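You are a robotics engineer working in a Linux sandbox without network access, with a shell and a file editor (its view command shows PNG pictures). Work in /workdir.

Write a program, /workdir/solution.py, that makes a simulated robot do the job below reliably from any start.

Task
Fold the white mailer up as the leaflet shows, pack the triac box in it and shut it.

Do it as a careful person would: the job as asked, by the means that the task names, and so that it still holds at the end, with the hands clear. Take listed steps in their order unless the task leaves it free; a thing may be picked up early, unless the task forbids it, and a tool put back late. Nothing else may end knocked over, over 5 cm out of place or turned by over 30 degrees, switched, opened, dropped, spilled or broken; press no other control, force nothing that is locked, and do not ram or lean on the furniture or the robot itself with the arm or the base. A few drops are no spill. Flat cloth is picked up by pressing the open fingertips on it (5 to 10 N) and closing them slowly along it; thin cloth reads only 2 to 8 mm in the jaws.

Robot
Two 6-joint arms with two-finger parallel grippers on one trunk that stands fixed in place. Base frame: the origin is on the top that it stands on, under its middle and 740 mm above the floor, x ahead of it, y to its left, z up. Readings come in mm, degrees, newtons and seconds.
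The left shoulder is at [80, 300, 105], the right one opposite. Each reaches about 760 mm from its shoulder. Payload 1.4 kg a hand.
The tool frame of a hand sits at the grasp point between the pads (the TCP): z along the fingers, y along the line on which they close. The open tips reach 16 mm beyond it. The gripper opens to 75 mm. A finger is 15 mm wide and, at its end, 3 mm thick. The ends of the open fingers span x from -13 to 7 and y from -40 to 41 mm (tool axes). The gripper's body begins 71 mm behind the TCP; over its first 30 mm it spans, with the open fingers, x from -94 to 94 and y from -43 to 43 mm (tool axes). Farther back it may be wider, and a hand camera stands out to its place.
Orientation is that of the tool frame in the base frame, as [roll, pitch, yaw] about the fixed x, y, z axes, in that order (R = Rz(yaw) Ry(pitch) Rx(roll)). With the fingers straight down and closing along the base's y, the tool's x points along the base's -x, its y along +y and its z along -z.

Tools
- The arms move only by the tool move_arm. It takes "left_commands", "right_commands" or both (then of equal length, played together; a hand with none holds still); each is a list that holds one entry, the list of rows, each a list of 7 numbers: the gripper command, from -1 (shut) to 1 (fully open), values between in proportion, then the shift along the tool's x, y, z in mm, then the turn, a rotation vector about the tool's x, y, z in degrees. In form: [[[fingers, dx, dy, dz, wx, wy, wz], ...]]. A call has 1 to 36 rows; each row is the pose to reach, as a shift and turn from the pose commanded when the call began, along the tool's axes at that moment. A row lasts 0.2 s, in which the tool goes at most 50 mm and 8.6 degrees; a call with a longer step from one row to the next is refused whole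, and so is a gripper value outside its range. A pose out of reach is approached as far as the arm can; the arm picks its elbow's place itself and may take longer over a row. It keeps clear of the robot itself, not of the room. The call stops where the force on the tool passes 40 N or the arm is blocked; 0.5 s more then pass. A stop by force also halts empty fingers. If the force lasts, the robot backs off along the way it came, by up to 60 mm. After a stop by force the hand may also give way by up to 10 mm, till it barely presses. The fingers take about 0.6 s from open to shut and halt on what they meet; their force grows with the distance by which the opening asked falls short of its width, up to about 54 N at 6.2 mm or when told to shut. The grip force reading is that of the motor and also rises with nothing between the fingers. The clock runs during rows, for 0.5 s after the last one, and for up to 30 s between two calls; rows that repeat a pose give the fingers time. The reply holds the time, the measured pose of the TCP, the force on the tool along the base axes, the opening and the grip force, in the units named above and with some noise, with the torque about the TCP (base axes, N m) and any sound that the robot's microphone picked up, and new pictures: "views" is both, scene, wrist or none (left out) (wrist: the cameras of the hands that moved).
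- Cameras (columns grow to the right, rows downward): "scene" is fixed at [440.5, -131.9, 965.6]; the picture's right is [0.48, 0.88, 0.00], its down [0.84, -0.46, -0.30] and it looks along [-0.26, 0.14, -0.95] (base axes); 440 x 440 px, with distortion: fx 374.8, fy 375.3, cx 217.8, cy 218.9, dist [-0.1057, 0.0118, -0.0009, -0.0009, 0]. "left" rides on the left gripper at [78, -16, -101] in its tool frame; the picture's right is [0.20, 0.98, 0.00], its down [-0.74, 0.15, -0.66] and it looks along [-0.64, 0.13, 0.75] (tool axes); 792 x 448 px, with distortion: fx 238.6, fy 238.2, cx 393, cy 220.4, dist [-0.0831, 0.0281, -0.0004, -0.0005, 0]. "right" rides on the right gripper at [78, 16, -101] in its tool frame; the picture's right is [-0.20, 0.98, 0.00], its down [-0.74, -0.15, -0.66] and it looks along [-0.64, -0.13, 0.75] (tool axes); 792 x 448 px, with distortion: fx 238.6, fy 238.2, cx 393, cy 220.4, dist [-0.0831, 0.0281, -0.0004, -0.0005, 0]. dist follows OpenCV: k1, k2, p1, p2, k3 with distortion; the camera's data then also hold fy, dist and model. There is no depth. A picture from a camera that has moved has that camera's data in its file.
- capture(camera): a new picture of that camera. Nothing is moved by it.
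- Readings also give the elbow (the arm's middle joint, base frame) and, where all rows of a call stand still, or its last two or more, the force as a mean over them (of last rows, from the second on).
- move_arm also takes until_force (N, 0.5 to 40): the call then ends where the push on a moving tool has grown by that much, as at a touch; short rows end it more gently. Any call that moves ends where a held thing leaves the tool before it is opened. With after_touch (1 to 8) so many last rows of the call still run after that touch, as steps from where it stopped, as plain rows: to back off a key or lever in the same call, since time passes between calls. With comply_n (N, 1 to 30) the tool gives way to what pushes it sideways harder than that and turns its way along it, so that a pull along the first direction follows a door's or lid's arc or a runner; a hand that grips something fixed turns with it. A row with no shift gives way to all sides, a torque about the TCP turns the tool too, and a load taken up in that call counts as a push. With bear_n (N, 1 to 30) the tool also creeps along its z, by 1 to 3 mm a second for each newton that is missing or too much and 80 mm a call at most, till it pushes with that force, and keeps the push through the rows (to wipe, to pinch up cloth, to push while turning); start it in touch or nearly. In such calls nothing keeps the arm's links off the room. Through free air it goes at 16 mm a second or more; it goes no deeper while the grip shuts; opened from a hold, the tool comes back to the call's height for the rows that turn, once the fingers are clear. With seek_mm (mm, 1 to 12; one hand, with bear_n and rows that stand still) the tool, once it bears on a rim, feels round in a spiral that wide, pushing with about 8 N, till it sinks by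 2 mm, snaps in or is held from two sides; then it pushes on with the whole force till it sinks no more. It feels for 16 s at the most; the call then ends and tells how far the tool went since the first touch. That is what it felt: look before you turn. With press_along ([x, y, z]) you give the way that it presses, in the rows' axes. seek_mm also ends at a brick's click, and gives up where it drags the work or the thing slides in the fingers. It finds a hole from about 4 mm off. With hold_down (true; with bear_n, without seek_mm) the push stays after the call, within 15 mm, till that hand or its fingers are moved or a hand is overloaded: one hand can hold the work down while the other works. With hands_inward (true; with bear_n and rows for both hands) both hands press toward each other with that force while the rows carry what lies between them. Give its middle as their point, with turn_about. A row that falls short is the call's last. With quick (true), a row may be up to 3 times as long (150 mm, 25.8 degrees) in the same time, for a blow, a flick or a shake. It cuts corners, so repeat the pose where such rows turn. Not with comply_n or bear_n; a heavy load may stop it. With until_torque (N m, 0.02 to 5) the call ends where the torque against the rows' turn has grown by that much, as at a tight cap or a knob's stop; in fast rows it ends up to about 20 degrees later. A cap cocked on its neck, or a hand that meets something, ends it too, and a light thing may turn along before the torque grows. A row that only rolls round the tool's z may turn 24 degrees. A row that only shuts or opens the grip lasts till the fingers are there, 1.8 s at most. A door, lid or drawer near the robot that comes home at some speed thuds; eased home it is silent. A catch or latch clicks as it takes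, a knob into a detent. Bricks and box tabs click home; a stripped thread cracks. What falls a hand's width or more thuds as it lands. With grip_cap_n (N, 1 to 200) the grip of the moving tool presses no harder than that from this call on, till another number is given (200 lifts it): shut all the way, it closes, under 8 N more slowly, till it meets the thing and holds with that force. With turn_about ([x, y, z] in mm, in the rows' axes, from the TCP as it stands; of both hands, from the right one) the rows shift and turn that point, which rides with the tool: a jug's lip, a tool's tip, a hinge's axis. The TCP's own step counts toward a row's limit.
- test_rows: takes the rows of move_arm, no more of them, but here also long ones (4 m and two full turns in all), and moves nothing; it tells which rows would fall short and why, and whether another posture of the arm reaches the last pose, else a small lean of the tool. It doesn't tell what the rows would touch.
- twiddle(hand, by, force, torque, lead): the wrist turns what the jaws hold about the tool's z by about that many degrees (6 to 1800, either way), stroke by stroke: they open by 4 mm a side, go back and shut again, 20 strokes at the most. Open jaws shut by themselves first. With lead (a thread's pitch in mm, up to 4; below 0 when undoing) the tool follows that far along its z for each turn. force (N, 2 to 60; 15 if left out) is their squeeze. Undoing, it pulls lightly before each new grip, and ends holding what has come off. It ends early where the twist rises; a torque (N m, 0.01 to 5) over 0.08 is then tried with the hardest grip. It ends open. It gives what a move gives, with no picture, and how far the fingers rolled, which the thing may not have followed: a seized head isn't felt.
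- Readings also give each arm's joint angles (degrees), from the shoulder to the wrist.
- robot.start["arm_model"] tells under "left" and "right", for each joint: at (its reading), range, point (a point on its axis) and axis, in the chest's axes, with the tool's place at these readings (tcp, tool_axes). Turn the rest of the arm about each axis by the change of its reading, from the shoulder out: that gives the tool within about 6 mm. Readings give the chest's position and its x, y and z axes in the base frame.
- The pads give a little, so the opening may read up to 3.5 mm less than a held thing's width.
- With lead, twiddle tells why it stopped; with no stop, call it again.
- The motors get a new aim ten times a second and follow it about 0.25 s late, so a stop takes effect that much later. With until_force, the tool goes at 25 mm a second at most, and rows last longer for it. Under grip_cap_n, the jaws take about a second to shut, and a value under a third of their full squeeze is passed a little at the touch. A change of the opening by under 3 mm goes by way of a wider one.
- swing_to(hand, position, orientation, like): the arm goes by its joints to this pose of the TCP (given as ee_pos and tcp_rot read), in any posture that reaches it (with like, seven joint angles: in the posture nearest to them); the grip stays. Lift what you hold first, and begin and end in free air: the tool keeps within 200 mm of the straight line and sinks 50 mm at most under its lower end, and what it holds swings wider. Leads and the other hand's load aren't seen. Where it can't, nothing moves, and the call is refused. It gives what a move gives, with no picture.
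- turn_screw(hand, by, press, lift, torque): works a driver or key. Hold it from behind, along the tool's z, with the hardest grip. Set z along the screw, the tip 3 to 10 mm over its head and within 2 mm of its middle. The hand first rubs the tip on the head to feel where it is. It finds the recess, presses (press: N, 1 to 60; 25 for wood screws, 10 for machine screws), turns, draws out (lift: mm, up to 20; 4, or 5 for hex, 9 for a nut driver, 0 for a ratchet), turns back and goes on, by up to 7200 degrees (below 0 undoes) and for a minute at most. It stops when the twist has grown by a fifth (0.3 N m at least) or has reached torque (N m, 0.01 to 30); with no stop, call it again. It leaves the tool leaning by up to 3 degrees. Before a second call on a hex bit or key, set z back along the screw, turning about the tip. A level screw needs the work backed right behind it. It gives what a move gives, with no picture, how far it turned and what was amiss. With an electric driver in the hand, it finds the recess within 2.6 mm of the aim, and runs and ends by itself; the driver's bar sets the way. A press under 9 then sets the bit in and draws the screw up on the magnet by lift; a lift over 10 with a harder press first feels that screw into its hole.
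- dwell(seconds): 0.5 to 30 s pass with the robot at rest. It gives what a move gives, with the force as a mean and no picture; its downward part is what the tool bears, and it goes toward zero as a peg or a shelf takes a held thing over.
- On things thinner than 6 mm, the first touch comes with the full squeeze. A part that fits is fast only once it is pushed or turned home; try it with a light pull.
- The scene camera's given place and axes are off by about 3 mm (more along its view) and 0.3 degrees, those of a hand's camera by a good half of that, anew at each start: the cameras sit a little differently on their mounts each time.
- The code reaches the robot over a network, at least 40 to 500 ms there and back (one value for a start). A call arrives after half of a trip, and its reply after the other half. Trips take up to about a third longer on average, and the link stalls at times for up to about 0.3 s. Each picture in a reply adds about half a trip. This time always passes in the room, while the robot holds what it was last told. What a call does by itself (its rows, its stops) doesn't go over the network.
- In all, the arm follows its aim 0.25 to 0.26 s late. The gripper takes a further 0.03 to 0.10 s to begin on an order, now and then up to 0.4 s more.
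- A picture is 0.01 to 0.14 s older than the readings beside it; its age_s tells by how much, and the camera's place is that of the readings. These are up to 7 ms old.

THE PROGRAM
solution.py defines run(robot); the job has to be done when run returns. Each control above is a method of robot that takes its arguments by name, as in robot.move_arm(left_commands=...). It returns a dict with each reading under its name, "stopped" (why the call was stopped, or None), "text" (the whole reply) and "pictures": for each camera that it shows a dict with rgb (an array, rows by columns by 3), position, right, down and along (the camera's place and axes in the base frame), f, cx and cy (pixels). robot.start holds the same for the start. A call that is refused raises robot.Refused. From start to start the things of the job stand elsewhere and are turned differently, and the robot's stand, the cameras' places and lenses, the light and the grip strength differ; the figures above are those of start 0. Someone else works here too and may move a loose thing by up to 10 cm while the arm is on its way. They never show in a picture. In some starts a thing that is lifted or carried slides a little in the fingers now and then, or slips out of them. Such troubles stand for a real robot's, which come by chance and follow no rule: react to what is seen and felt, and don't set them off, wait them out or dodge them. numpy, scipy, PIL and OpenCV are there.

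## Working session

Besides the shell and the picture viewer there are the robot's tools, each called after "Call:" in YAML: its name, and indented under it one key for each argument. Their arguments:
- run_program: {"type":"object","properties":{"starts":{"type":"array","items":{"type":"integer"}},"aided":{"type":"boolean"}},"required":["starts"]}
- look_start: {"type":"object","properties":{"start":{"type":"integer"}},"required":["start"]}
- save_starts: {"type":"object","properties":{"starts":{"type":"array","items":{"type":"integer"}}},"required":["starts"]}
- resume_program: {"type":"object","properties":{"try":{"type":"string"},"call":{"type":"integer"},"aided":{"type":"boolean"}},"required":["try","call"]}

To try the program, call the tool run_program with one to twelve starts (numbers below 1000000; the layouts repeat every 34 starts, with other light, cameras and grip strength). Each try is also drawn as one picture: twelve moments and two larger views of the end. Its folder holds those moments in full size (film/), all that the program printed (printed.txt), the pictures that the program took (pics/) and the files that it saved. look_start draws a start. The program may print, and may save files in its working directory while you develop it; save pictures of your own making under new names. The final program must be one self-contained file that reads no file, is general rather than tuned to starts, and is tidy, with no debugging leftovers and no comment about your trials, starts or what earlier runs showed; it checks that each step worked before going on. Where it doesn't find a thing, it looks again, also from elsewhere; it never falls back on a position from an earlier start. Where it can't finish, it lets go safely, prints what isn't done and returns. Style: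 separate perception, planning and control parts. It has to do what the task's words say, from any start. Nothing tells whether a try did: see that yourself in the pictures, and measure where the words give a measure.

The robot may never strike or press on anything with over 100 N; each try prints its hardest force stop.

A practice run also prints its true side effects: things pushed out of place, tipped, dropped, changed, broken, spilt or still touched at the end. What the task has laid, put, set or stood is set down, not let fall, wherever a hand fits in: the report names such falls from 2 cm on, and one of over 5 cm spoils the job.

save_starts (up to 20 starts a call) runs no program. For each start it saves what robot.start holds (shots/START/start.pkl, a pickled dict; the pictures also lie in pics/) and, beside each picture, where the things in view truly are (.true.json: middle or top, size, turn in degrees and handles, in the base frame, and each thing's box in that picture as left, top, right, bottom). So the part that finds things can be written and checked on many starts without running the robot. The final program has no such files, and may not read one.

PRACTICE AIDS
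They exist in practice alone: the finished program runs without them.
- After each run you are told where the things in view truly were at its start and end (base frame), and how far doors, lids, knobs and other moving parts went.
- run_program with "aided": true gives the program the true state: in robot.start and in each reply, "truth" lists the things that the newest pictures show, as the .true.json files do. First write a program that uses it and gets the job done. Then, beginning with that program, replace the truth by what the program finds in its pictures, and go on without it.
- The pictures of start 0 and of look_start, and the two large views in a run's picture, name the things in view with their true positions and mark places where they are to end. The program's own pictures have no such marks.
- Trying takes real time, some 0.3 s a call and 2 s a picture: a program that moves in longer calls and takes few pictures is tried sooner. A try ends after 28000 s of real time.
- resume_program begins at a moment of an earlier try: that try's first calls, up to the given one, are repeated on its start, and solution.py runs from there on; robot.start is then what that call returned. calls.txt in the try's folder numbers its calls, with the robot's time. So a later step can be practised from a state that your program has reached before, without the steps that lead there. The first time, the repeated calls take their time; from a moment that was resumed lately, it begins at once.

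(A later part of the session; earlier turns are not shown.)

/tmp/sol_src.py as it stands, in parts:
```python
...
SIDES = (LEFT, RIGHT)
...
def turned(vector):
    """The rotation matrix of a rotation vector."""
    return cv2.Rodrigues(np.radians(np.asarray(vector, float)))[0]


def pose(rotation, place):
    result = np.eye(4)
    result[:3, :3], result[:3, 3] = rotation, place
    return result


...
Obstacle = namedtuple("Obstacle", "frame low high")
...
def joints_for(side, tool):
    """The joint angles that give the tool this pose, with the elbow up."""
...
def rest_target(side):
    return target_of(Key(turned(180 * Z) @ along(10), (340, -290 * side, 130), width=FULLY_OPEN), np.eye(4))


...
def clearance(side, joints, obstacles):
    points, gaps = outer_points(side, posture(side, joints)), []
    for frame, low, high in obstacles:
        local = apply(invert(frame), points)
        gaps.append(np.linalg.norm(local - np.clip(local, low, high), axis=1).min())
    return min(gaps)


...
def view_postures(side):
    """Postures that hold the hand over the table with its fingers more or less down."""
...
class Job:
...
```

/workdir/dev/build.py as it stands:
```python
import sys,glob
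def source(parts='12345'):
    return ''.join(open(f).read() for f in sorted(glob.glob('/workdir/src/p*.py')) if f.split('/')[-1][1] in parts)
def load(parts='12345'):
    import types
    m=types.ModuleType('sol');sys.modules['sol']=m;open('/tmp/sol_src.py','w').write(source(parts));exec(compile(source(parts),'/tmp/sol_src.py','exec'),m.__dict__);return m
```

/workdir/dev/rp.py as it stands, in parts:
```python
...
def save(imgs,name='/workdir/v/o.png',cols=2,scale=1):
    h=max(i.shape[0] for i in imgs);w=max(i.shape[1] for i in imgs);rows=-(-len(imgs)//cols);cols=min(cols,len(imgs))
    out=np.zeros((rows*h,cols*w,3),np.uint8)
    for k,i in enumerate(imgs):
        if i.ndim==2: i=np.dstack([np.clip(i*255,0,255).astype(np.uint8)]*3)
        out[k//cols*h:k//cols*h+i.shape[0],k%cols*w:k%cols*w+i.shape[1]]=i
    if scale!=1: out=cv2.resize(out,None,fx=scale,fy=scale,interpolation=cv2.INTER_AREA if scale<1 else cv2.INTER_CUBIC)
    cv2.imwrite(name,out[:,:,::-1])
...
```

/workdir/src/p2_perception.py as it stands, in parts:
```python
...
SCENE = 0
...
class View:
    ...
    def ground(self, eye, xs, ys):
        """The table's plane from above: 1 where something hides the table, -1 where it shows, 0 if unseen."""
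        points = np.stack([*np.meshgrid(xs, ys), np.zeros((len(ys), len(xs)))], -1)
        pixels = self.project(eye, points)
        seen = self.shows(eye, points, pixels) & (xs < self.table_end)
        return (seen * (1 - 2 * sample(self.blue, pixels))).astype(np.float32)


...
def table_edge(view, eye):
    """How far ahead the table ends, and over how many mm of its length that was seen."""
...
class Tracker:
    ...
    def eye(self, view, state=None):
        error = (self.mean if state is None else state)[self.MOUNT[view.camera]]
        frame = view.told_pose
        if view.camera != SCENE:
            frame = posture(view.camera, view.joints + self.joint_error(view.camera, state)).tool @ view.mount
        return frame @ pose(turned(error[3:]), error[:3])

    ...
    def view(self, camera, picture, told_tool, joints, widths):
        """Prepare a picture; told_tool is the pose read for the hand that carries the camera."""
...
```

```bash
cd /workdir && cat dev/dry2.py dev/ed.py o; grep -h ' edge ' runs/05[56]_*/out.txt | tr '\n' ' '; sed -n 40,62p src/p2_perception.py; sed -n 134,141p src/p2_perception.py;  sed -n 250,316p src/p2_perception.py
```

```text
import time,sys,os,json,pickle,inspect,re; sys.path.insert(0,'/workdir/dev')
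import build; S=build.load(); from sol import *
import geo,harness,base
EDGE={n:345 for n in range(34)}
EDGE.update({n:295 for n in (4,9,11,12,18,21,25,26,28,30)});EDGE.update({n:390 for n in (3,5,13,22)})
WALL=[480,780,686,444,426,440,702,490,680,645,680,720,426,434,490,490,580,484,424,500,580,540,434,440,790,447,435,476,740,582,430,600,490,520]
class Dry:
    class Refused(Exception): pass
    def __init__(s,n):
        s.start=pickle.load(open(f'/workdir/shots/{n}/start.pkl','rb'));T={}
        for c in ('scene','left','right'): T.update({t['name']:t for t in json.load(open(f'/workdir/shots/{n}/pics/000_{c}.true.json'))['things']})
        s.truth=T;s.T={h:base.read(s.start,h) for h in HAND.values()};s.w={h:75 for h in s.T};s.n=0;s.rows=0
    def rep(s):
        r=dict(s.start);s.n+=1;r['text']='' if s.mute else 'heard: click'
        for h in s.T: r[h+'_ee_pos']=s.T[h][:3,3];r[h+'_tcp_rot']=Rotation.from_matrix(s.T[h][:3,:3]).as_euler('xyz',degrees=True);r[h+'_grip_width']=max(s.w[h],50 if s.cap==20 and s.job.angle('outer wall',1 if h=='right' else -1)%80<11 and s.step in(1,9) else 9 if s.mute and s.cap<21 else 4 if s.cap==15 else 2)
        return r
    cap=200;mute=False
    def move_arm(s,**k):
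        s.cap=k.get('grip_cap_n',s.cap)
        for h in s.T:
            if h+'_commands' in k:
                rows=np.array(k[h+'_commands'][0]);T0=s.T[h];prev=np.eye(4);s.rows+=len(rows)
                for i,r in enumerate(rows):
                    D=pose(turned(r[4:]),r[1:4]);assert np.linalg.norm(D[:3,3]-prev[:3,3])<50 and np.linalg.norm(turn_between(prev,D))<8.6;prev=D
                    s.T[h]=T0@D;s.w[h]=(r[0]+1)*37.5
                    if i%2==0 or i==len(rows)-1: s.check(h)
        return s.rep()
    def dwell(s,seconds): return s.rep()
    def check(s,h):
        st=[];f=sys._getframe(2)
        while f: st.append(f.f_code.co_name);f=f.f_back
        who=[f for f in st if f not in ('send','play','move','go','glide','grip','<lambda>','approach','travel','rest')][0];side=1 if h=='right' else -1
        if 'glide' in st: who='~'+who
        T=s.true[h]=s.T[h] if 'glide' in st or not s.force else s.goal
        tr=s.job.tracker;out=[]
        q=joints_for(side,s.T[h]);mm=np.minimum(q-JOINT_LOW,JOINT_HIGH-q)
        if mm.min()<5: out.append(('J%d'%(mm.argmin()+1),mm.min()))
        arm=posture(side,joints_for(side,T));C=apply(T,cloud(side,round(s.w[h]/10)*10));tip=apply(invert(T),C)[:,2]>-8
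        y=max(C[:,1].max(),arm.points[3:5,1].max()+40,arm.points[2,1]+np.interp(joints_for(side,s.T[h])[2],(121,149),(55,45)),motor(arm)[:,1].max())
        if y>s.wall: out.append(('wall',s.wall-y))
        x=min((C[:,0]+.25*C[:,2]).min(),arm.points[2,0]+60)
        if x<-75: out.append(('leaflet',x+75))
        on=C[(C[:,0]<s.edge+5)&~tip]
        if len(on) and on[:,2].min()<8: out.append(('table',on[:,2].min()))
        for tag,TT,To in (('',T,s.true),('c',s.T[h],s.T))[:1+s.force]:
            cam=apply(TT,[85,16*side,-110.]);d=np.linalg.norm(cam-[70,-300*side,np.clip(cam[2],0,130)])
            if d<100: out.append((tag+'cam',d))
            CC=apply(TT,cloud(side,round(s.w[h]/10)*10));d=geo.POSTT.query(CC,distance_upper_bound=25)[0].min()
            if d<(12 if tag else 20): out.append((tag+'post',d))
            o=HAND[-side];d=tree(-side,round(s.w[o]/10)*10).query(apply(invert(To[o]),CC),distance_upper_bound=25)[0].min()
            if d<20: out.append((tag+'hands',d))
            A,B=posture(side,joints_for(side,TT)),posture(-side,joints_for(-side,To[o]));MA,MB=motor(A),motor(B)
            d=min(tree(-side,round(s.w[o]/10)*10).query(apply(invert(To[o]),MA),distance_upper_bound=35)[0].min(),cKDTree(MB).query(np.r_[CC,MA],distance_upper_bound=35)[0].min())
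            if d<25: out.append((tag+'motor',d))
            d=geo.POSTT.query(MA,distance_upper_bound=25)[0].min()
            if d<20: out.append((tag+'mpost',d))
            if MA[:,2].min()<20: out.append(('mtable',MA[:,2].min()))
        if 'glide' in st or who in FREE and not s.force:
            PP=panel_poses(tr.angles());M=tr.mailer();L=apply(invert(M),np.r_[C,motor(arm)]);L=L[(abs(L[:,0])<200)&(abs(L[:,1])<250)&(L[:,2]<210)]
            for n in NAMES if len(L) else ():
                d=geo.panel_dist(harness.NAME[n].replace('M','base'),PP[n],L)
                if d<(7 if 'glide' in st else 3): out.append((harness.NAME[n],d))
        if s.job.triac is not None and s.step<9 and who not in('pick_triac','park_triac','grip_triac'):
            d=np.linalg.norm(np.maximum(abs(apply(invert(on_table(*s.job.triac)),C))-[50,26,28],0),axis=1).min()
            if d<8: out.append(('triac',d))
        for k,v in out:
            k=(s.step,who,h[0]+'.'+k)
            if k not in s.found or v<s.found[k][0]: s.found[k]=(v,'%s %d'%(k[2],v)+('@'+harness.ints(s.job.tip(side,TIP,T)) if WHERE else ''))
from functools import lru_cache
from scipy.spatial import cKDTree
WHERE=os.environ.get('W')
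@lru_cache(None)
def cloud(side,w): return np.concatenate([geo.surf(V,6 if n=='tip' else 12) for n,V in geo.hand_parts(HAND[side],w)[0]])
@lru_cache(None)
def tree(side,w): return cKDTree(cloud(side,w))
MOT=geo.surf(geo.cyl([0,0,0],[0,0,100],31),10)
def motor(a):
    z=unit(a.motor-a.points[4]);return MOT@np.array([a.axes[3],np.cross(z,a.axes[3]),z])+a.points[4]
FREE=('raise_front_wall','let_go','put_triac_in')
def dry(n,steps=range(14),edge=None):
    rb=Dry(n);job=rb.job=Job(rb);tr=job.tracker;rb.found={};rb.true=dict(rb.T);rb.force=False;m=rb.truth['white mailer'];b=rb.truth.get('triac box')
    rb.wall=WALL[n]-10;rb.edge=edge or EDGE[n]
    job.locate=lambda:None;tr.mean[:3]=[*m['centre'][:2],m['yaw']];S.sag=lambda side,q:0*q
    job.look=lambda *a,**k:True;ex=tr.expect_fold;tr.expect_fold=lambda n,a,s:ex(n,{86:88,80:88}.get(a,a),min(s,1))
    def fe():
        list(job.tour(LEFT,table_spots((280,400),(-120,220)),1))
        job.rest(LEFT);return edge or EDGE[n]
    job.find_edge=fe
    def see(*a):
        if job.triac is None: job.triac=np.array([*b['centre'][:2],b['yaw']],float)
        return True
    job.see_triac=see;job.tip=lambda side,tip=TIP,T=None:apply(invert(job.frame())@(rb.goal if T is None else T),np.multiply(tip,(1,side,1)))*(side,1,1)
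    dt=S.detour0=getattr(S,'detour0',S.detour);rb.cpu=0
    def dlog(side,a,b,o):
        t=time.time();r=dt(side,a,b,o)
        dt_=time.time()-t;rb.cpu+=dt_;q=[a]+[joints_for(side,x.tool) for x in r]+[b];k=max(glide_risk(side,u,v,o) for u,v in zip(q,q[1:]))
        if k>0.01 or dt_>3: rb.found[(rb.step,"RISK",rb.n)]=(0,'%s%.0f %.0fs '%('.RL'[side],k,dt_)+harness.ints(job.tip(side,TIP,posture(side,a).tool))+'>'+harness.ints(job.tip(side,TIP,posture(side,b).tool)))
        if r and 0: rb.found[(rb.step,"via",rb.n)]=(0,"%d %.1fs"%(len(r),time.time()-t))
        return r
    S.detour=dlog
    mv=job.arms.move;last={-1:False,1:False}
    def move(side,ts,**k):
        for t in ts:
            rb.force=bool(np.any(t.force)) or last[side];last[side]=bool(np.any(t.force));rb.goal=t.tool;mv(side,[t],**k)
        rb.force=False
    job.arms.move=move
    for i,(name,f) in enumerate(job.steps()):
        if i>max(steps): break
        rb.step=i
        if i not in steps: rb.check=lambda h:None
        elif 'check' in rb.__dict__: del rb.check;rb.true=dict(rb.T)
        rb.mute=bool(os.environ.get('SCEN')) and i in (6,8)
        if rb.mute:
            job.hold_for(i-7);job.expect_side(i-7,(51,55,65),(1,1,1));job.expect_side=lambda s,a,b:Job.expect_side(job,s,LOCKED_SIDE if a[0]==70 else a,b)
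        try: f()
        except Setback as e: rb.found[(i,'SETBACK','')]=(0,str(e));break
    print(n,'calls',rb.n,'rows',rb.rows,'cpu',int(rb.cpu),'; '.join('%d %s %s'%(k[0],k[1][:10],v[1]) for k,v in rb.found.items()),flush=True)
if __name__=='__main__':
    for n in eval(sys.argv[1]): dry(n,eval(sys.argv[2]) if len(sys.argv)>2 else range(14),int(os.environ.get('EDGE',0)))
P1,P2,P3,P4,P5=['/workdir/src/'+f for f in ('p1_geometry.py','p2_perception.py','p3_planning.py','p4_control.py','p5_job.py')]
def sub(f,a,b,n=1):
    s=open(f).read(); assert s.count(a)>=1,(f,a); assert n==0 or s.count(a)==n,(f,a,s.count(a)); open(f,'w').write(s.replace(a,b))
def cut(f,a,b,new):
    s=open(f).read();assert s.count(a)==1,(a,s.count(a));i=s.index(a);j=s.index(b,i) if b else len(s);open(f,'w').write(s[:i]+new+s[j:])
#!/usr/bin/env python
"""o [run] [suffix] [steps in full, e.g. 3,4 | last] [steps with looks]"""
import sys,glob,re,time
a=sys.argv[1:]+['']*4
run=int(a[0]) if a[0].strip('-') else max(int(d.split('/')[-1].split('_')[0]) for d in glob.glob('/workdir/runs/*_*'))
print(time.strftime('%H:%M'))
for d in sorted(glob.glob('/workdir/runs/%03d_*%s'%(run,a[1].strip('-')))):
    print('==',d.split('/')[-1]);L=open(d+'/out.txt').read().split('\n');step=-1
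    last=max([int(l.split()[0]) for l in L if re.match(r'\d+ ',l)] or [0])
    full=[last] if a[2]=='last' else [int(x) for x in a[2].split(',') if x.strip('-')];looks=full+[int(x) for x in a[3].split(',') if x]
    line=''
    for l in L:
        if re.match(r'\d+ ',l):
            step=int(l.split()[0]);m=re.match(r'\d+ .* (#\d+) (\d\d:\d\d)(.*)',l)
            if line: print(line)
            line='%d%s%s'%(step,m[1],m[3]);state={}
            if step in looks: print(line);line=''
            continue
        if l.startswith('   '):
            if step in full: print(re.sub(r'^ +(\w{4})\w*',r' \1',l))
            elif step>=0:
                ch=re.search(r' w\d+( .*)',l)
                if ch and step not in looks:
                    for t in re.findall(r' (@\S+ t\d+|[A-Za-z]+-?\d+)',ch[1]):
                        k=re.match(r'@|[A-Za-z]+',t)[0];line=re.sub(r' %s'%(r'@\S+ t\d+' if k=='@' else k+r'-?\d+(?= |$)'),'',line)+' '+t
        elif l.startswith(' #'):
            if step in looks: print(l.rstrip('| '))
            elif ' NO ' in l and step>0: line+=' NO'+l.split()[0]
            elif re.search(r' d(\d\d+)',l) and step>0: line+=' (%s%s)'%(l.split()[0],re.search(r' d\d+',l)[0])
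            if step not in looks and '|' in l:
                for t in re.findall(r' (@\S+ t\d+|[A-Za-z]+-?\d+)',l.split('|')[1]):
                    k=re.match(r'@|[A-Za-z]+',t)[0];line=re.sub(r' %s'%(r'@\S+ t\d+' if k=='@' else k+r'-?\d+(?= |$)'),'',line)+' '+t
        elif l.startswith('  !') and step not in looks: line+=' '+re.sub(r'\(1 is at the shoulder\)|hand ','',l.strip())[:70 if 'stopped' in l else 26]
        elif l.startswith(' edge'): line+=l
        elif l.strip():
            if line: print(line);line=''
            print(re.sub(r'(Not done: [^;]*).*',r'\1',l))
    if line: print(line)
    p=open(d+'/printed.txt').read() if glob.glob(d+'/printed.txt') else ''
    if 'Traceback' in p: print(p[-500:])
 edge 349.0 2 slide the mailer to the table's edge #37 13:32   edge 299.0 2 slide the mailer to the table's edge #26 13:31   edge 287.0 2 slide the mailer to the table's edge #37 13:32   edge 295.0 2 slide the mailer to the table's edge #27 13:31   edge 395.0 2 slide the mailer to the table's edge #34 13:32   edge 343.0 2 slide the mailer to the table's edge #36 13:32   edge 343.0 2 slide the mailer to the table's edge #33 13:32   edge 345.0 2 slide the mailer to the table's edge #26 13:31   edge 331.0 2 slide the mailer to the table's edge #37 13:32   edge 339.0 2 slide the mailer to the table's edge #33 13:31   edge 343.0 2 slide the mailer to the table's edge #35 13:32   edge 341.0 2 slide the mailer to the table's edge #29 13:31   edge 289.0 2 slide the mailer to the table's edge #44 14:07   edge 347.0 2 slide the mailer to the table's edge #36 14:07   edge 353.0 2 slide the mailer to the table's edge #36 14:06   edge 343.0 2 slide the mailer to the table's edge #35 14:07   edge 345.0 2 slide the mailer to the table's edge #26 14:06   edge 397.0 2 slide the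 mailer to the table's edge #33 14:07   edge 293.0 2 slide the mailer to the table's edge #36 14:07   edge 339.0 2 slide the mailer to the table's edge #39 14:07   edge 351.0 2 slide the mailer to the table's edge #28 14:07   edge 295.0 2 slide the mailer to the table's edge #27 14:06   edge 345.0 2 slide the mailer to the table's edge #27 14:07   edge 297.0 2 slide the mailer to the table's edge #29 14:06  class View:
    """One picture with its lens, its colours told apart and what the robot hides of it."""

    def __init__(self, camera, picture):
        self.camera, self.picture = camera, picture
        axes = Rotation.from_matrix(np.c_[picture["right"], picture["down"], picture["along"]]).as_matrix()
        self.told_pose = pose(axes, picture["position"])
        self.joints = self.mount = None
        colours = cv2.GaussianBlur(np.log(picture["rgb"].astype(np.float32) + 12), (0, 0), 0.7)
        self.shade, self.tint = colours[..., 0], colours[..., 2] - colours[..., 0]
        self.blue = self.layers = None
        self.table_end = np.inf
        self.hidden = np.zeros(self.tint.shape, np.uint8)

    def bluest_tint(self):
        tints = self.tint[::4, ::4]
        return np.median(tints[tints > np.percentile(tints, 97) - 0.1])

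    def mark_table(self, table_tint):
        self.blue = np.clip((self.tint - table_tint + 0.43) / 0.3, 0, 1).astype(np.float32)
        self.layers = np.dstack([self.shade, self.tint, self.blue])

    def project(self, eye, points):
    def ground(self, eye, xs, ys):
        """The table's plane from above: 1 where something hides the table, -1 where it shows, 0 if unseen."""
        points = np.stack([*np.meshgrid(xs, ys), np.zeros((len(ys), len(xs)))], -1)
        pixels = self.project(eye, points)
        seen = self.shows(eye, points, pixels) & (xs < self.table_end)
        return (seen * (1 - 2 * sample(self.blue, pixels))).astype(np.float32)


        return dict(zip(HINGES, np.sqrt(np.abs(np.diag(self.cov)))[self.FOLDS]))

    def obstacles(self):
        """The panels as boxes; those of the lid also as they stand when the back wall sways."""
        angles, found = self.angles(), []
        for sway in (0, -7, 5) if angles["back"] > 30 else (0,):
            poses = panel_poses({**angles, "back": angles["back"] + sway})
            found += [Obstacle(self.mailer() @ poses[name], (*p.outline.min(0), 0), (*p.outline.max(0), CARD))
                      for name, p in PANELS.items() if not sway or rides_on(name, "lid")]
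        return found

    def landmarks(self, name="floor"):
        """The middles of all panels, and the corners of the floor and of the named panel."""
        solids = self.solids(self.mailer())
        return np.r_[[solid.mean(0) for solid in solids], solids[0], solids[NAMES.index(name)]]

    def solids(self, frame):
        """The corners of all panels, for a mailer that lies at this frame."""
        return [apply(frame @ folded, np.c_[p.outline, np.full(len(p.outline), CARD / 2)])
                for p, folded in zip(PANELS.values(), panel_poses(self.angles()).values())]

    def joint_error(self, side, state=None):
        state = self.mean if state is None else state
        return state[self.OFFSET[side]] + state[self.PLAY[side]]

    def eye(self, view, state=None):
        error = (self.mean if state is None else state)[self.MOUNT[view.camera]]
        frame = view.told_pose
        if view.camera != SCENE:
            frame = posture(view.camera, view.joints + self.joint_error(view.camera, state)).tool @ view.mount
        return frame @ pose(turned(error[3:]), error[:3])

    # ---- What the robot does to it

    def reset(self, indices, mean, spread):
        self.mean[indices] = mean
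        self.cov[indices] = self.cov[:, indices] = 0
        self.cov[indices, indices] = np.square(spread)

    def expect_fold(self, name, angle, spread):
        self.reset(self.FOLDS[[HINGES.index(name)]], angle, spread)
        self.evidence[name] = 0

    def expect_place(self, place, shift, turn):
        """The mailer was brought here, or left here, give or take so much."""
        self.mean[self.PLACE] = place
        self.cov[self.PLACE, self.PLACE] += np.square((shift, shift, turn))

    def loosen(self, shift, turn, fold):
        """The mailer was handled: its place and the folds that are not locked may have changed by about so much."""
        self.expect_place(self.place(), shift, turn)
        variance = self.cov[self.FOLDS, self.FOLDS]
        self.cov[self.FOLDS, self.FOLDS] = np.maximum(variance, np.minimum(variance + fold ** 2, 64)) * (variance > 1e-6)
        self.reset(self.LIFT, 0, (0.5, 0.5, 0.5))

    def follow_arm(self, side, joints):
        """The play in the joints is known only near the posture in which it was seen."""
        kept = np.exp(-np.linalg.norm(joints - self.last_joints.get(side, joints)) / 120)
        play = self.PLAY[side]
        self.mean[play] *= kept
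        self.cov[play] *= kept
        self.cov[:, play] *= kept
        self.cov[play, play] += (1 - kept ** 2) * self.PLAY_SPREAD ** 2
        self.last_joints[side] = joints

    # ---- What the pictures tell
```

```bash
cd /workdir && python -c "
from PIL import Image
a=Image.open('shots/31/pics/000_scene.png').resize((880,880),Image.LANCZOS)
l=Image.open('shots/31/pics/000_left.png').resize((778,440));r=Image.open('shots/31/pics/000_right.png').resize((778,440))
o=Image.new('RGB',(880+778,880));o.paste(a,(0,0));o.paste(l,(880,0));o.paste(r,(880,440));o.save('v/o.png')"; cat shots/31/pics/000_scene.json
```

```text
{"position": [-15.6, -68.7, 962.1], "right": [0.1934, -0.9811, 0.0], "down": [-0.9463, -0.1865, -0.2639], "along": [0.259, 0.051, -0.9645], "f": 427.6, "cx": 217.8, "cy": 218.9, "fy": 428.1, "dist": [-0.1057, 0.0118, -0.0009, -0.0009, 0], "model": "radial", "age_s": 0.041}
```

View /workdir/v/o.png

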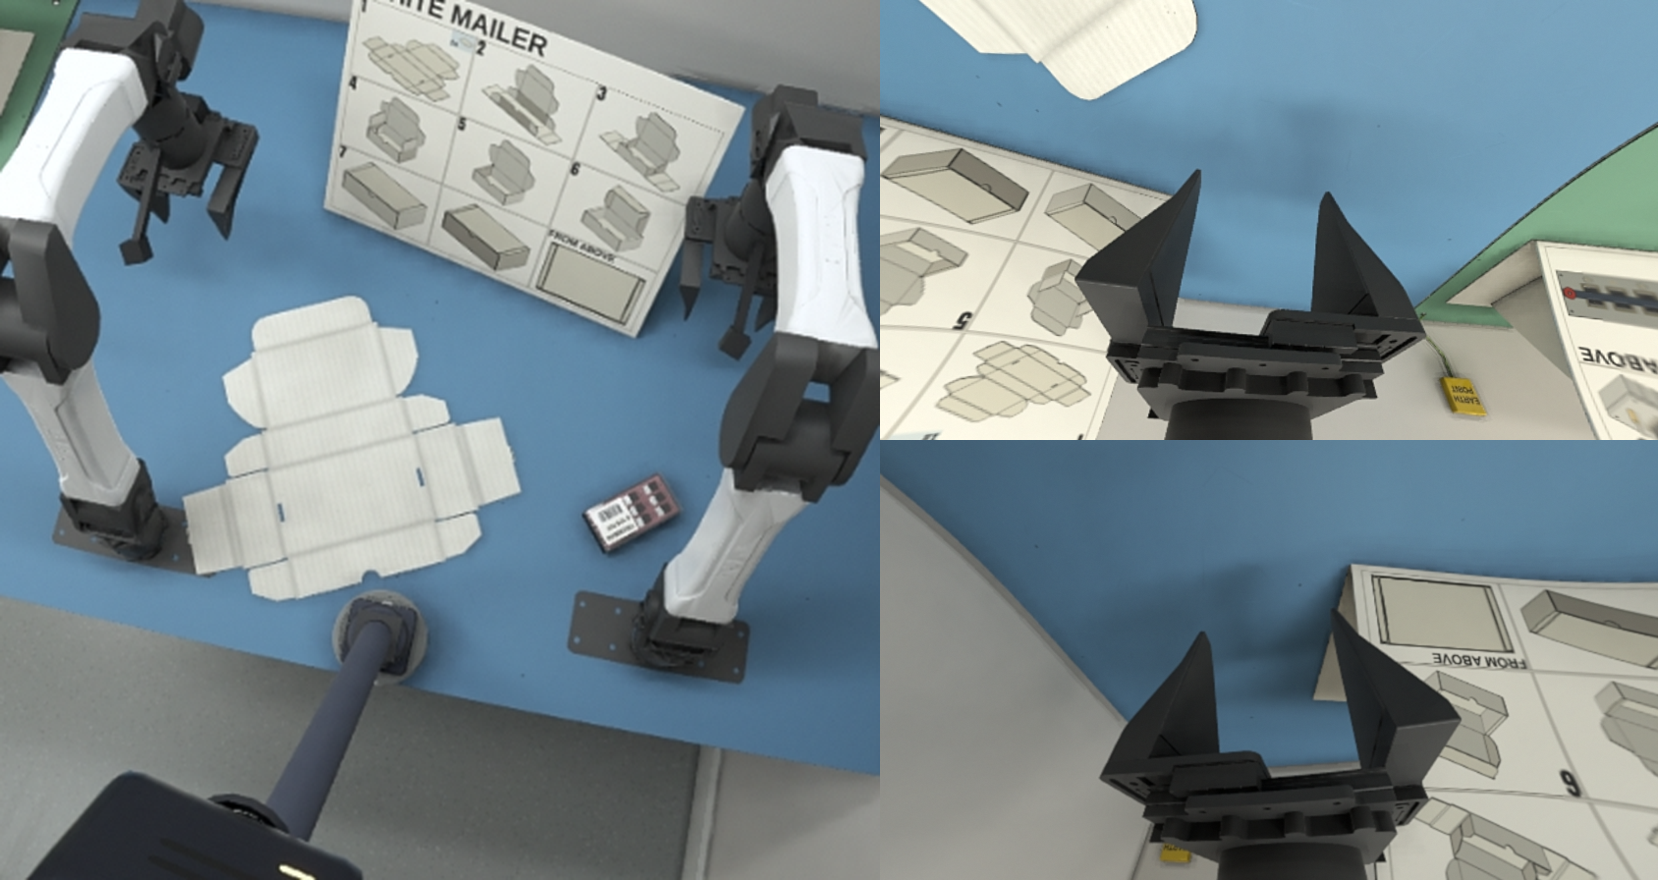

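```bash
cd /workdir && ./o 56 start77 3,4 | sed -n '/^3#/,/^5#/p' | cut -c1-110; ls runs/056_start77; ./o 56 | grep '^3#' | cut -c1-90
```

```text
3#70 
 #72 L ok 243/93/0 d5 e1,0,0
 #74 L ok 237/98/0 d2 e0,1,0
 #77 R ok 221/97/0 d2 e0,1,0
 #79 R ok 267/98/0 d7 e0,1,0
 #82 L ok 120/95/0 d3 e-1,1,0
 hold#83 L 32,2,9 e2,2,1 F0,-1,1 w0
 hold#84 L 32,-3,5 e2,-3,4 F3,0,24 w0
 #86 R ok 114/74/0 d4 e-1,1,0
 leve#87 R 174,98,-23 e2,0,-1 F1,2,0 w0
 leve#88 R 22,97,114 e1,-1,0 F2,-1,0 w0 B100 L8 lw5
 leve#89 R 142,59,43 e2,-1,-2 F0,2,-1 w0 B50 L1 lw2
 #90 L ok 33/82/0 d3 e-2,-1,0 B+7
 rais#91 R 107,0,25 e2,0,-1 F1,2,0 w0
 push#92 R 86,0,23 e2,0,1 F0,2,0 w0
 push#93 R 75,-3,31 e0,-3,0 F0,0,0 w0 B52
 push#94 R 64,-2,40 e-1,-2,3 F1,-1,-1 w0 B68
 push#95 R 52,-1,43 e-3,-1,4 F2,-1,1 w0 B86
 push#96 R 40,-1,44 e-4,-1,5 F3,0,2 w0 B101
 push#97 R 28,-2,41 e-5,-2,6 F2,-1,4 w0 B118
 push#98 R 22,0,32 e-3,0,3 F2,0,4 w0 B132
 push#99 R 22,0,30 e-3,0,0 F1,0,7 w0 B135
 rais#100 L 32,-4,9 e2,-4,-3 F0,-1,-1 w0
 rais#101 L 169,18,48 e-1,-2,-2 F1,3,0 w0
 crea#102 R 22,-1,28 e-1,-1,0 F1,0,9 w0 B138 lbe-4 rbe-4
 crea#103 R 19,-2,27 e-2,-2,3 F2,-1,15 w0 B142 lbe-11 rbe-11
 crea#104 R 18,-2,27 e-3,-2,2 F3,-1,16 w0 B144 lbe-16 rbe-16
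 crea#106 R 64,-1,34 e0,-1,0 F-1,1,0 w0 B88 lbe-13 rbe-13 @244,36,-179 t0
 rais#107 R 191,-2,69 e1,-2,-1 F-2,-2,0 w0
 #109 L ok 148/89/0 d6 e0,1,0
4#110 
 #116 R ok 84/79/0 d4 e0,3,0
 hold#117 R 0,-6,11 e0,-1,3 F-2,0,1 w0
 hold#118 R 1,-8,6 e1,-3,5 F0,-2,24 w0
 #120 L ok 121/92/0 d3 e-2,4,0
 rais#121 L 89,69,-17 e-1,-1,1 F0,1,-1 w0
 push#122 L 91,69,-4 e0,-1,-4 F-1,-1,-4 w0 F8
 push#123 L 90,69,7 e0,-1,-3 F0,0,-6 w0 F22
 push#124 L 81,69,26 e-5,-1,6 F1,0,-5 w0 F47
 push#125 L 76,69,31 e-4,-1,2 F2,0,-6 w0 F55
 push#126 L 70,69,35 e-2,-1,0 F5,1,-4 w0 F65
 push#127 L 61,69,38 e-1,-1,-1 F2,1,-3 w0 F76
 push#128 L 52,68,40 e0,-2,0 F5,0,0 w0 F89
 push#129 L 41,68,40 e-1,-2,0 F4,1,0 w0 F103
 push#130 L 30,68,37 e-2,-2,2 F3,0,2 w0 F118
 push#131 L 21,68,33 e-2,-2,3 F1,0,5 w0 F132
 push#132 L 22,69,28 e-2,-1,-2 F1,1,5 w0 F135
 crea#133 L 22,68,28 e0,-2,0 F1,0,9 w0 F136 lfe-4 rfe-4
 crea#134 L 20,68,27 e0,-2,1 F1,0,12 w0 F141 lfe-14 rfe-14
 crea#136 L 65,68,35 e1,-2,0 F-1,-1,0 w0 F85 lfe-6 rfe-6
 rais#137 L 149,68,68 e-1,-2,-2 F0,2,-1 w0
 rais#138 R -9,-5,70 e1,0,-5 F0,0,-1 w0
 #140 L ok 71/85/0 d5 e0,2,0
5#141  F90 @254,-54,-90 t0 lfe93 lbe89 L3 B88 lw2
calls.txt
ck00.pkl
ck01.pkl
ck02.pkl
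ck03.pkl
ck04.pkl
ck05.pkl
ck06.pkl
ck07.pkl
ck08.pkl
ck09.pkl
ck10.pkl
ck11.pkl
ck12.pkl
ck13.pkl
film
film.png
ops.pkl
out.txt
pics
printed.txt
replies.txt
solution.py
views
3#60  L1 lw2 lbe-14 rbe-14 B88
3#75  L1 lw2 B88 lbe-13 rbe-13 @295,33,179 t0
3#53  L1 lw2 B97 lbe-38 rbe-38
3#70  L1 lw2 B86 lbe-9 rbe-9
3#43  L1 lw2 B89 lbe-16 rbe-16
3#50  L1 lw2 lbe-14 rbe-14 B88
3#45  L1 lw2 B90 lbe-19 rbe-19
3#86  L1 lw2 lbe-13 rbe-13 B88
3#71  L1 lw2 lbe-12 rbe-12 B87 @296,40,-177 t0
3#70  L1 lw2 B88 lbe-13 rbe-13 @244,36,-179 t0
3#44  L1 lw2 B87 lbe-10 rbe-10 @290,54,-177 t0
3#38  (#54 d10) @239,53,-180 t0 L1 lw2 lbe-22 rbe-22 B91
```

```bash
cd /workdir && export OMP_NUM_THREADS=1 && sed -n 317,332p src/p2_perception.py && cat > dev/t_ahead.py <<'E'
import sys,pickle; sys.path.insert(0,'/workdir/dev')
import build; S=build.load(); from sol import *
class R:
    def __init__(s,n): s.start=pickle.load(open(f'/workdir/shots/{n}/start.pkl','rb'))
    def capture(s,camera): return s.start
for n in range(40):
    job=Job(R(n));v=job.arms.view(SCENE);eye=job.tracker.eye(v)
    e,l=table_edge(v,eye);g=v.ground(eye,np.arange(420,560,4),np.arange(-400,400,4))
    print(n,int(e),int(l),'%.2f/%.2f'%((g<-.5).mean(),(g!=0).mean()),end=' | ')
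print()
for side in SIDES:
    J,T=view_postures(side)
    ob=[Obstacle(pose(turned(30*Y),(400,0,0)),(0,-600,-100),(300,600,500))]
    c=np.array([clearance(side,j,ob) for j in J]);print(len(J),(c>50).sum(),(c>30).sum(),clearance(side,joints_for(side,rest_target(side).tool),ob))
E
python dev/t_ahead.py
```

```text
    def view(self, camera, picture, told_tool, joints, widths):
        """Prepare a picture; told_tool is the pose read for the hand that carries the camera."""
        view = View(camera, picture)
        self.table_tint[camera] = self.table_tint.get(camera) or view.bluest_tint()
        view.mark_table(self.table_tint[camera])
        parts = [cylinder(*piece) for piece in POST]
        if camera != SCENE:
            view.joints, view.mount = joints[camera], invert(told_tool) @ view.told_pose
        for side in SIDES:
            arm = posture(side, joints[side] + self.joint_error(side))
            gripper, lens = hand_parts(side, widths[side])
            parts += [apply(arm.tool, part) for part in gripper + lens * (side != camera)]
            parts += [cylinder(*link) for link in arm_links(arm)] + [BASE_PLATE * (1, -side, 1)]
        view.hide(self.eye(view), parts)
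        return view

0 345 541 0.00/0.74 | 1 341 255 0.00/0.53 | 2 353 548 0.00/0.89 | 3 387 297 0.00/0.83 | 4 293 233 0.00/0.72 | 5 391 288 0.00/0.85 | 6 341 382 0.00/0.66 | 7 323 371 0.00/0.74 | 8 341 208 0.00/0.25 | 9 291 442 0.00/0.32 | 10 343 173 0.00/0.89 | 11 291 355 0.00/0.73 | 12 287 349 0.00/0.76 | 13 399 453 0.00/0.71 | 14 337 150 0.00/0.78 | 15 345 402 0.00/0.44 | 16 349 442 0.00/0.56 | 17 349 53 0.00/0.80 | 18 299 247 0.00/0.64 | 19 339 233 0.00/0.85 | 20 341 303 0.00/0.94 | 21 297 201 0.00/0.79 | 22 397 278 0.00/0.72 | 23 347 168 0.00/0.45 | 24 343 259 0.00/0.52 | 25 297 252 0.00/0.94 | 26 303 242 0.00/0.57 | 27 347 72 0.00/0.60 | 28 293 410 0.00/0.62 | 29 341 420 0.00/0.56 | 30 295 210 0.00/0.34 | 31 421 36 0.33/0.71 | 32 345 142 0.00/0.30 | 33 347 198 0.00/0.71 | 34 335 404 0.00/0.64 | 35 337 243 0.00/0.61 | 36 347 403 0.00/0.69 | 37 391 116 0.00/0.24 | 38 285 296 0.00/0.79 | 39 393 162 0.00/0.61 | 
497 422 469 84.92943520788043
496 420 468 84.92943520788043
```

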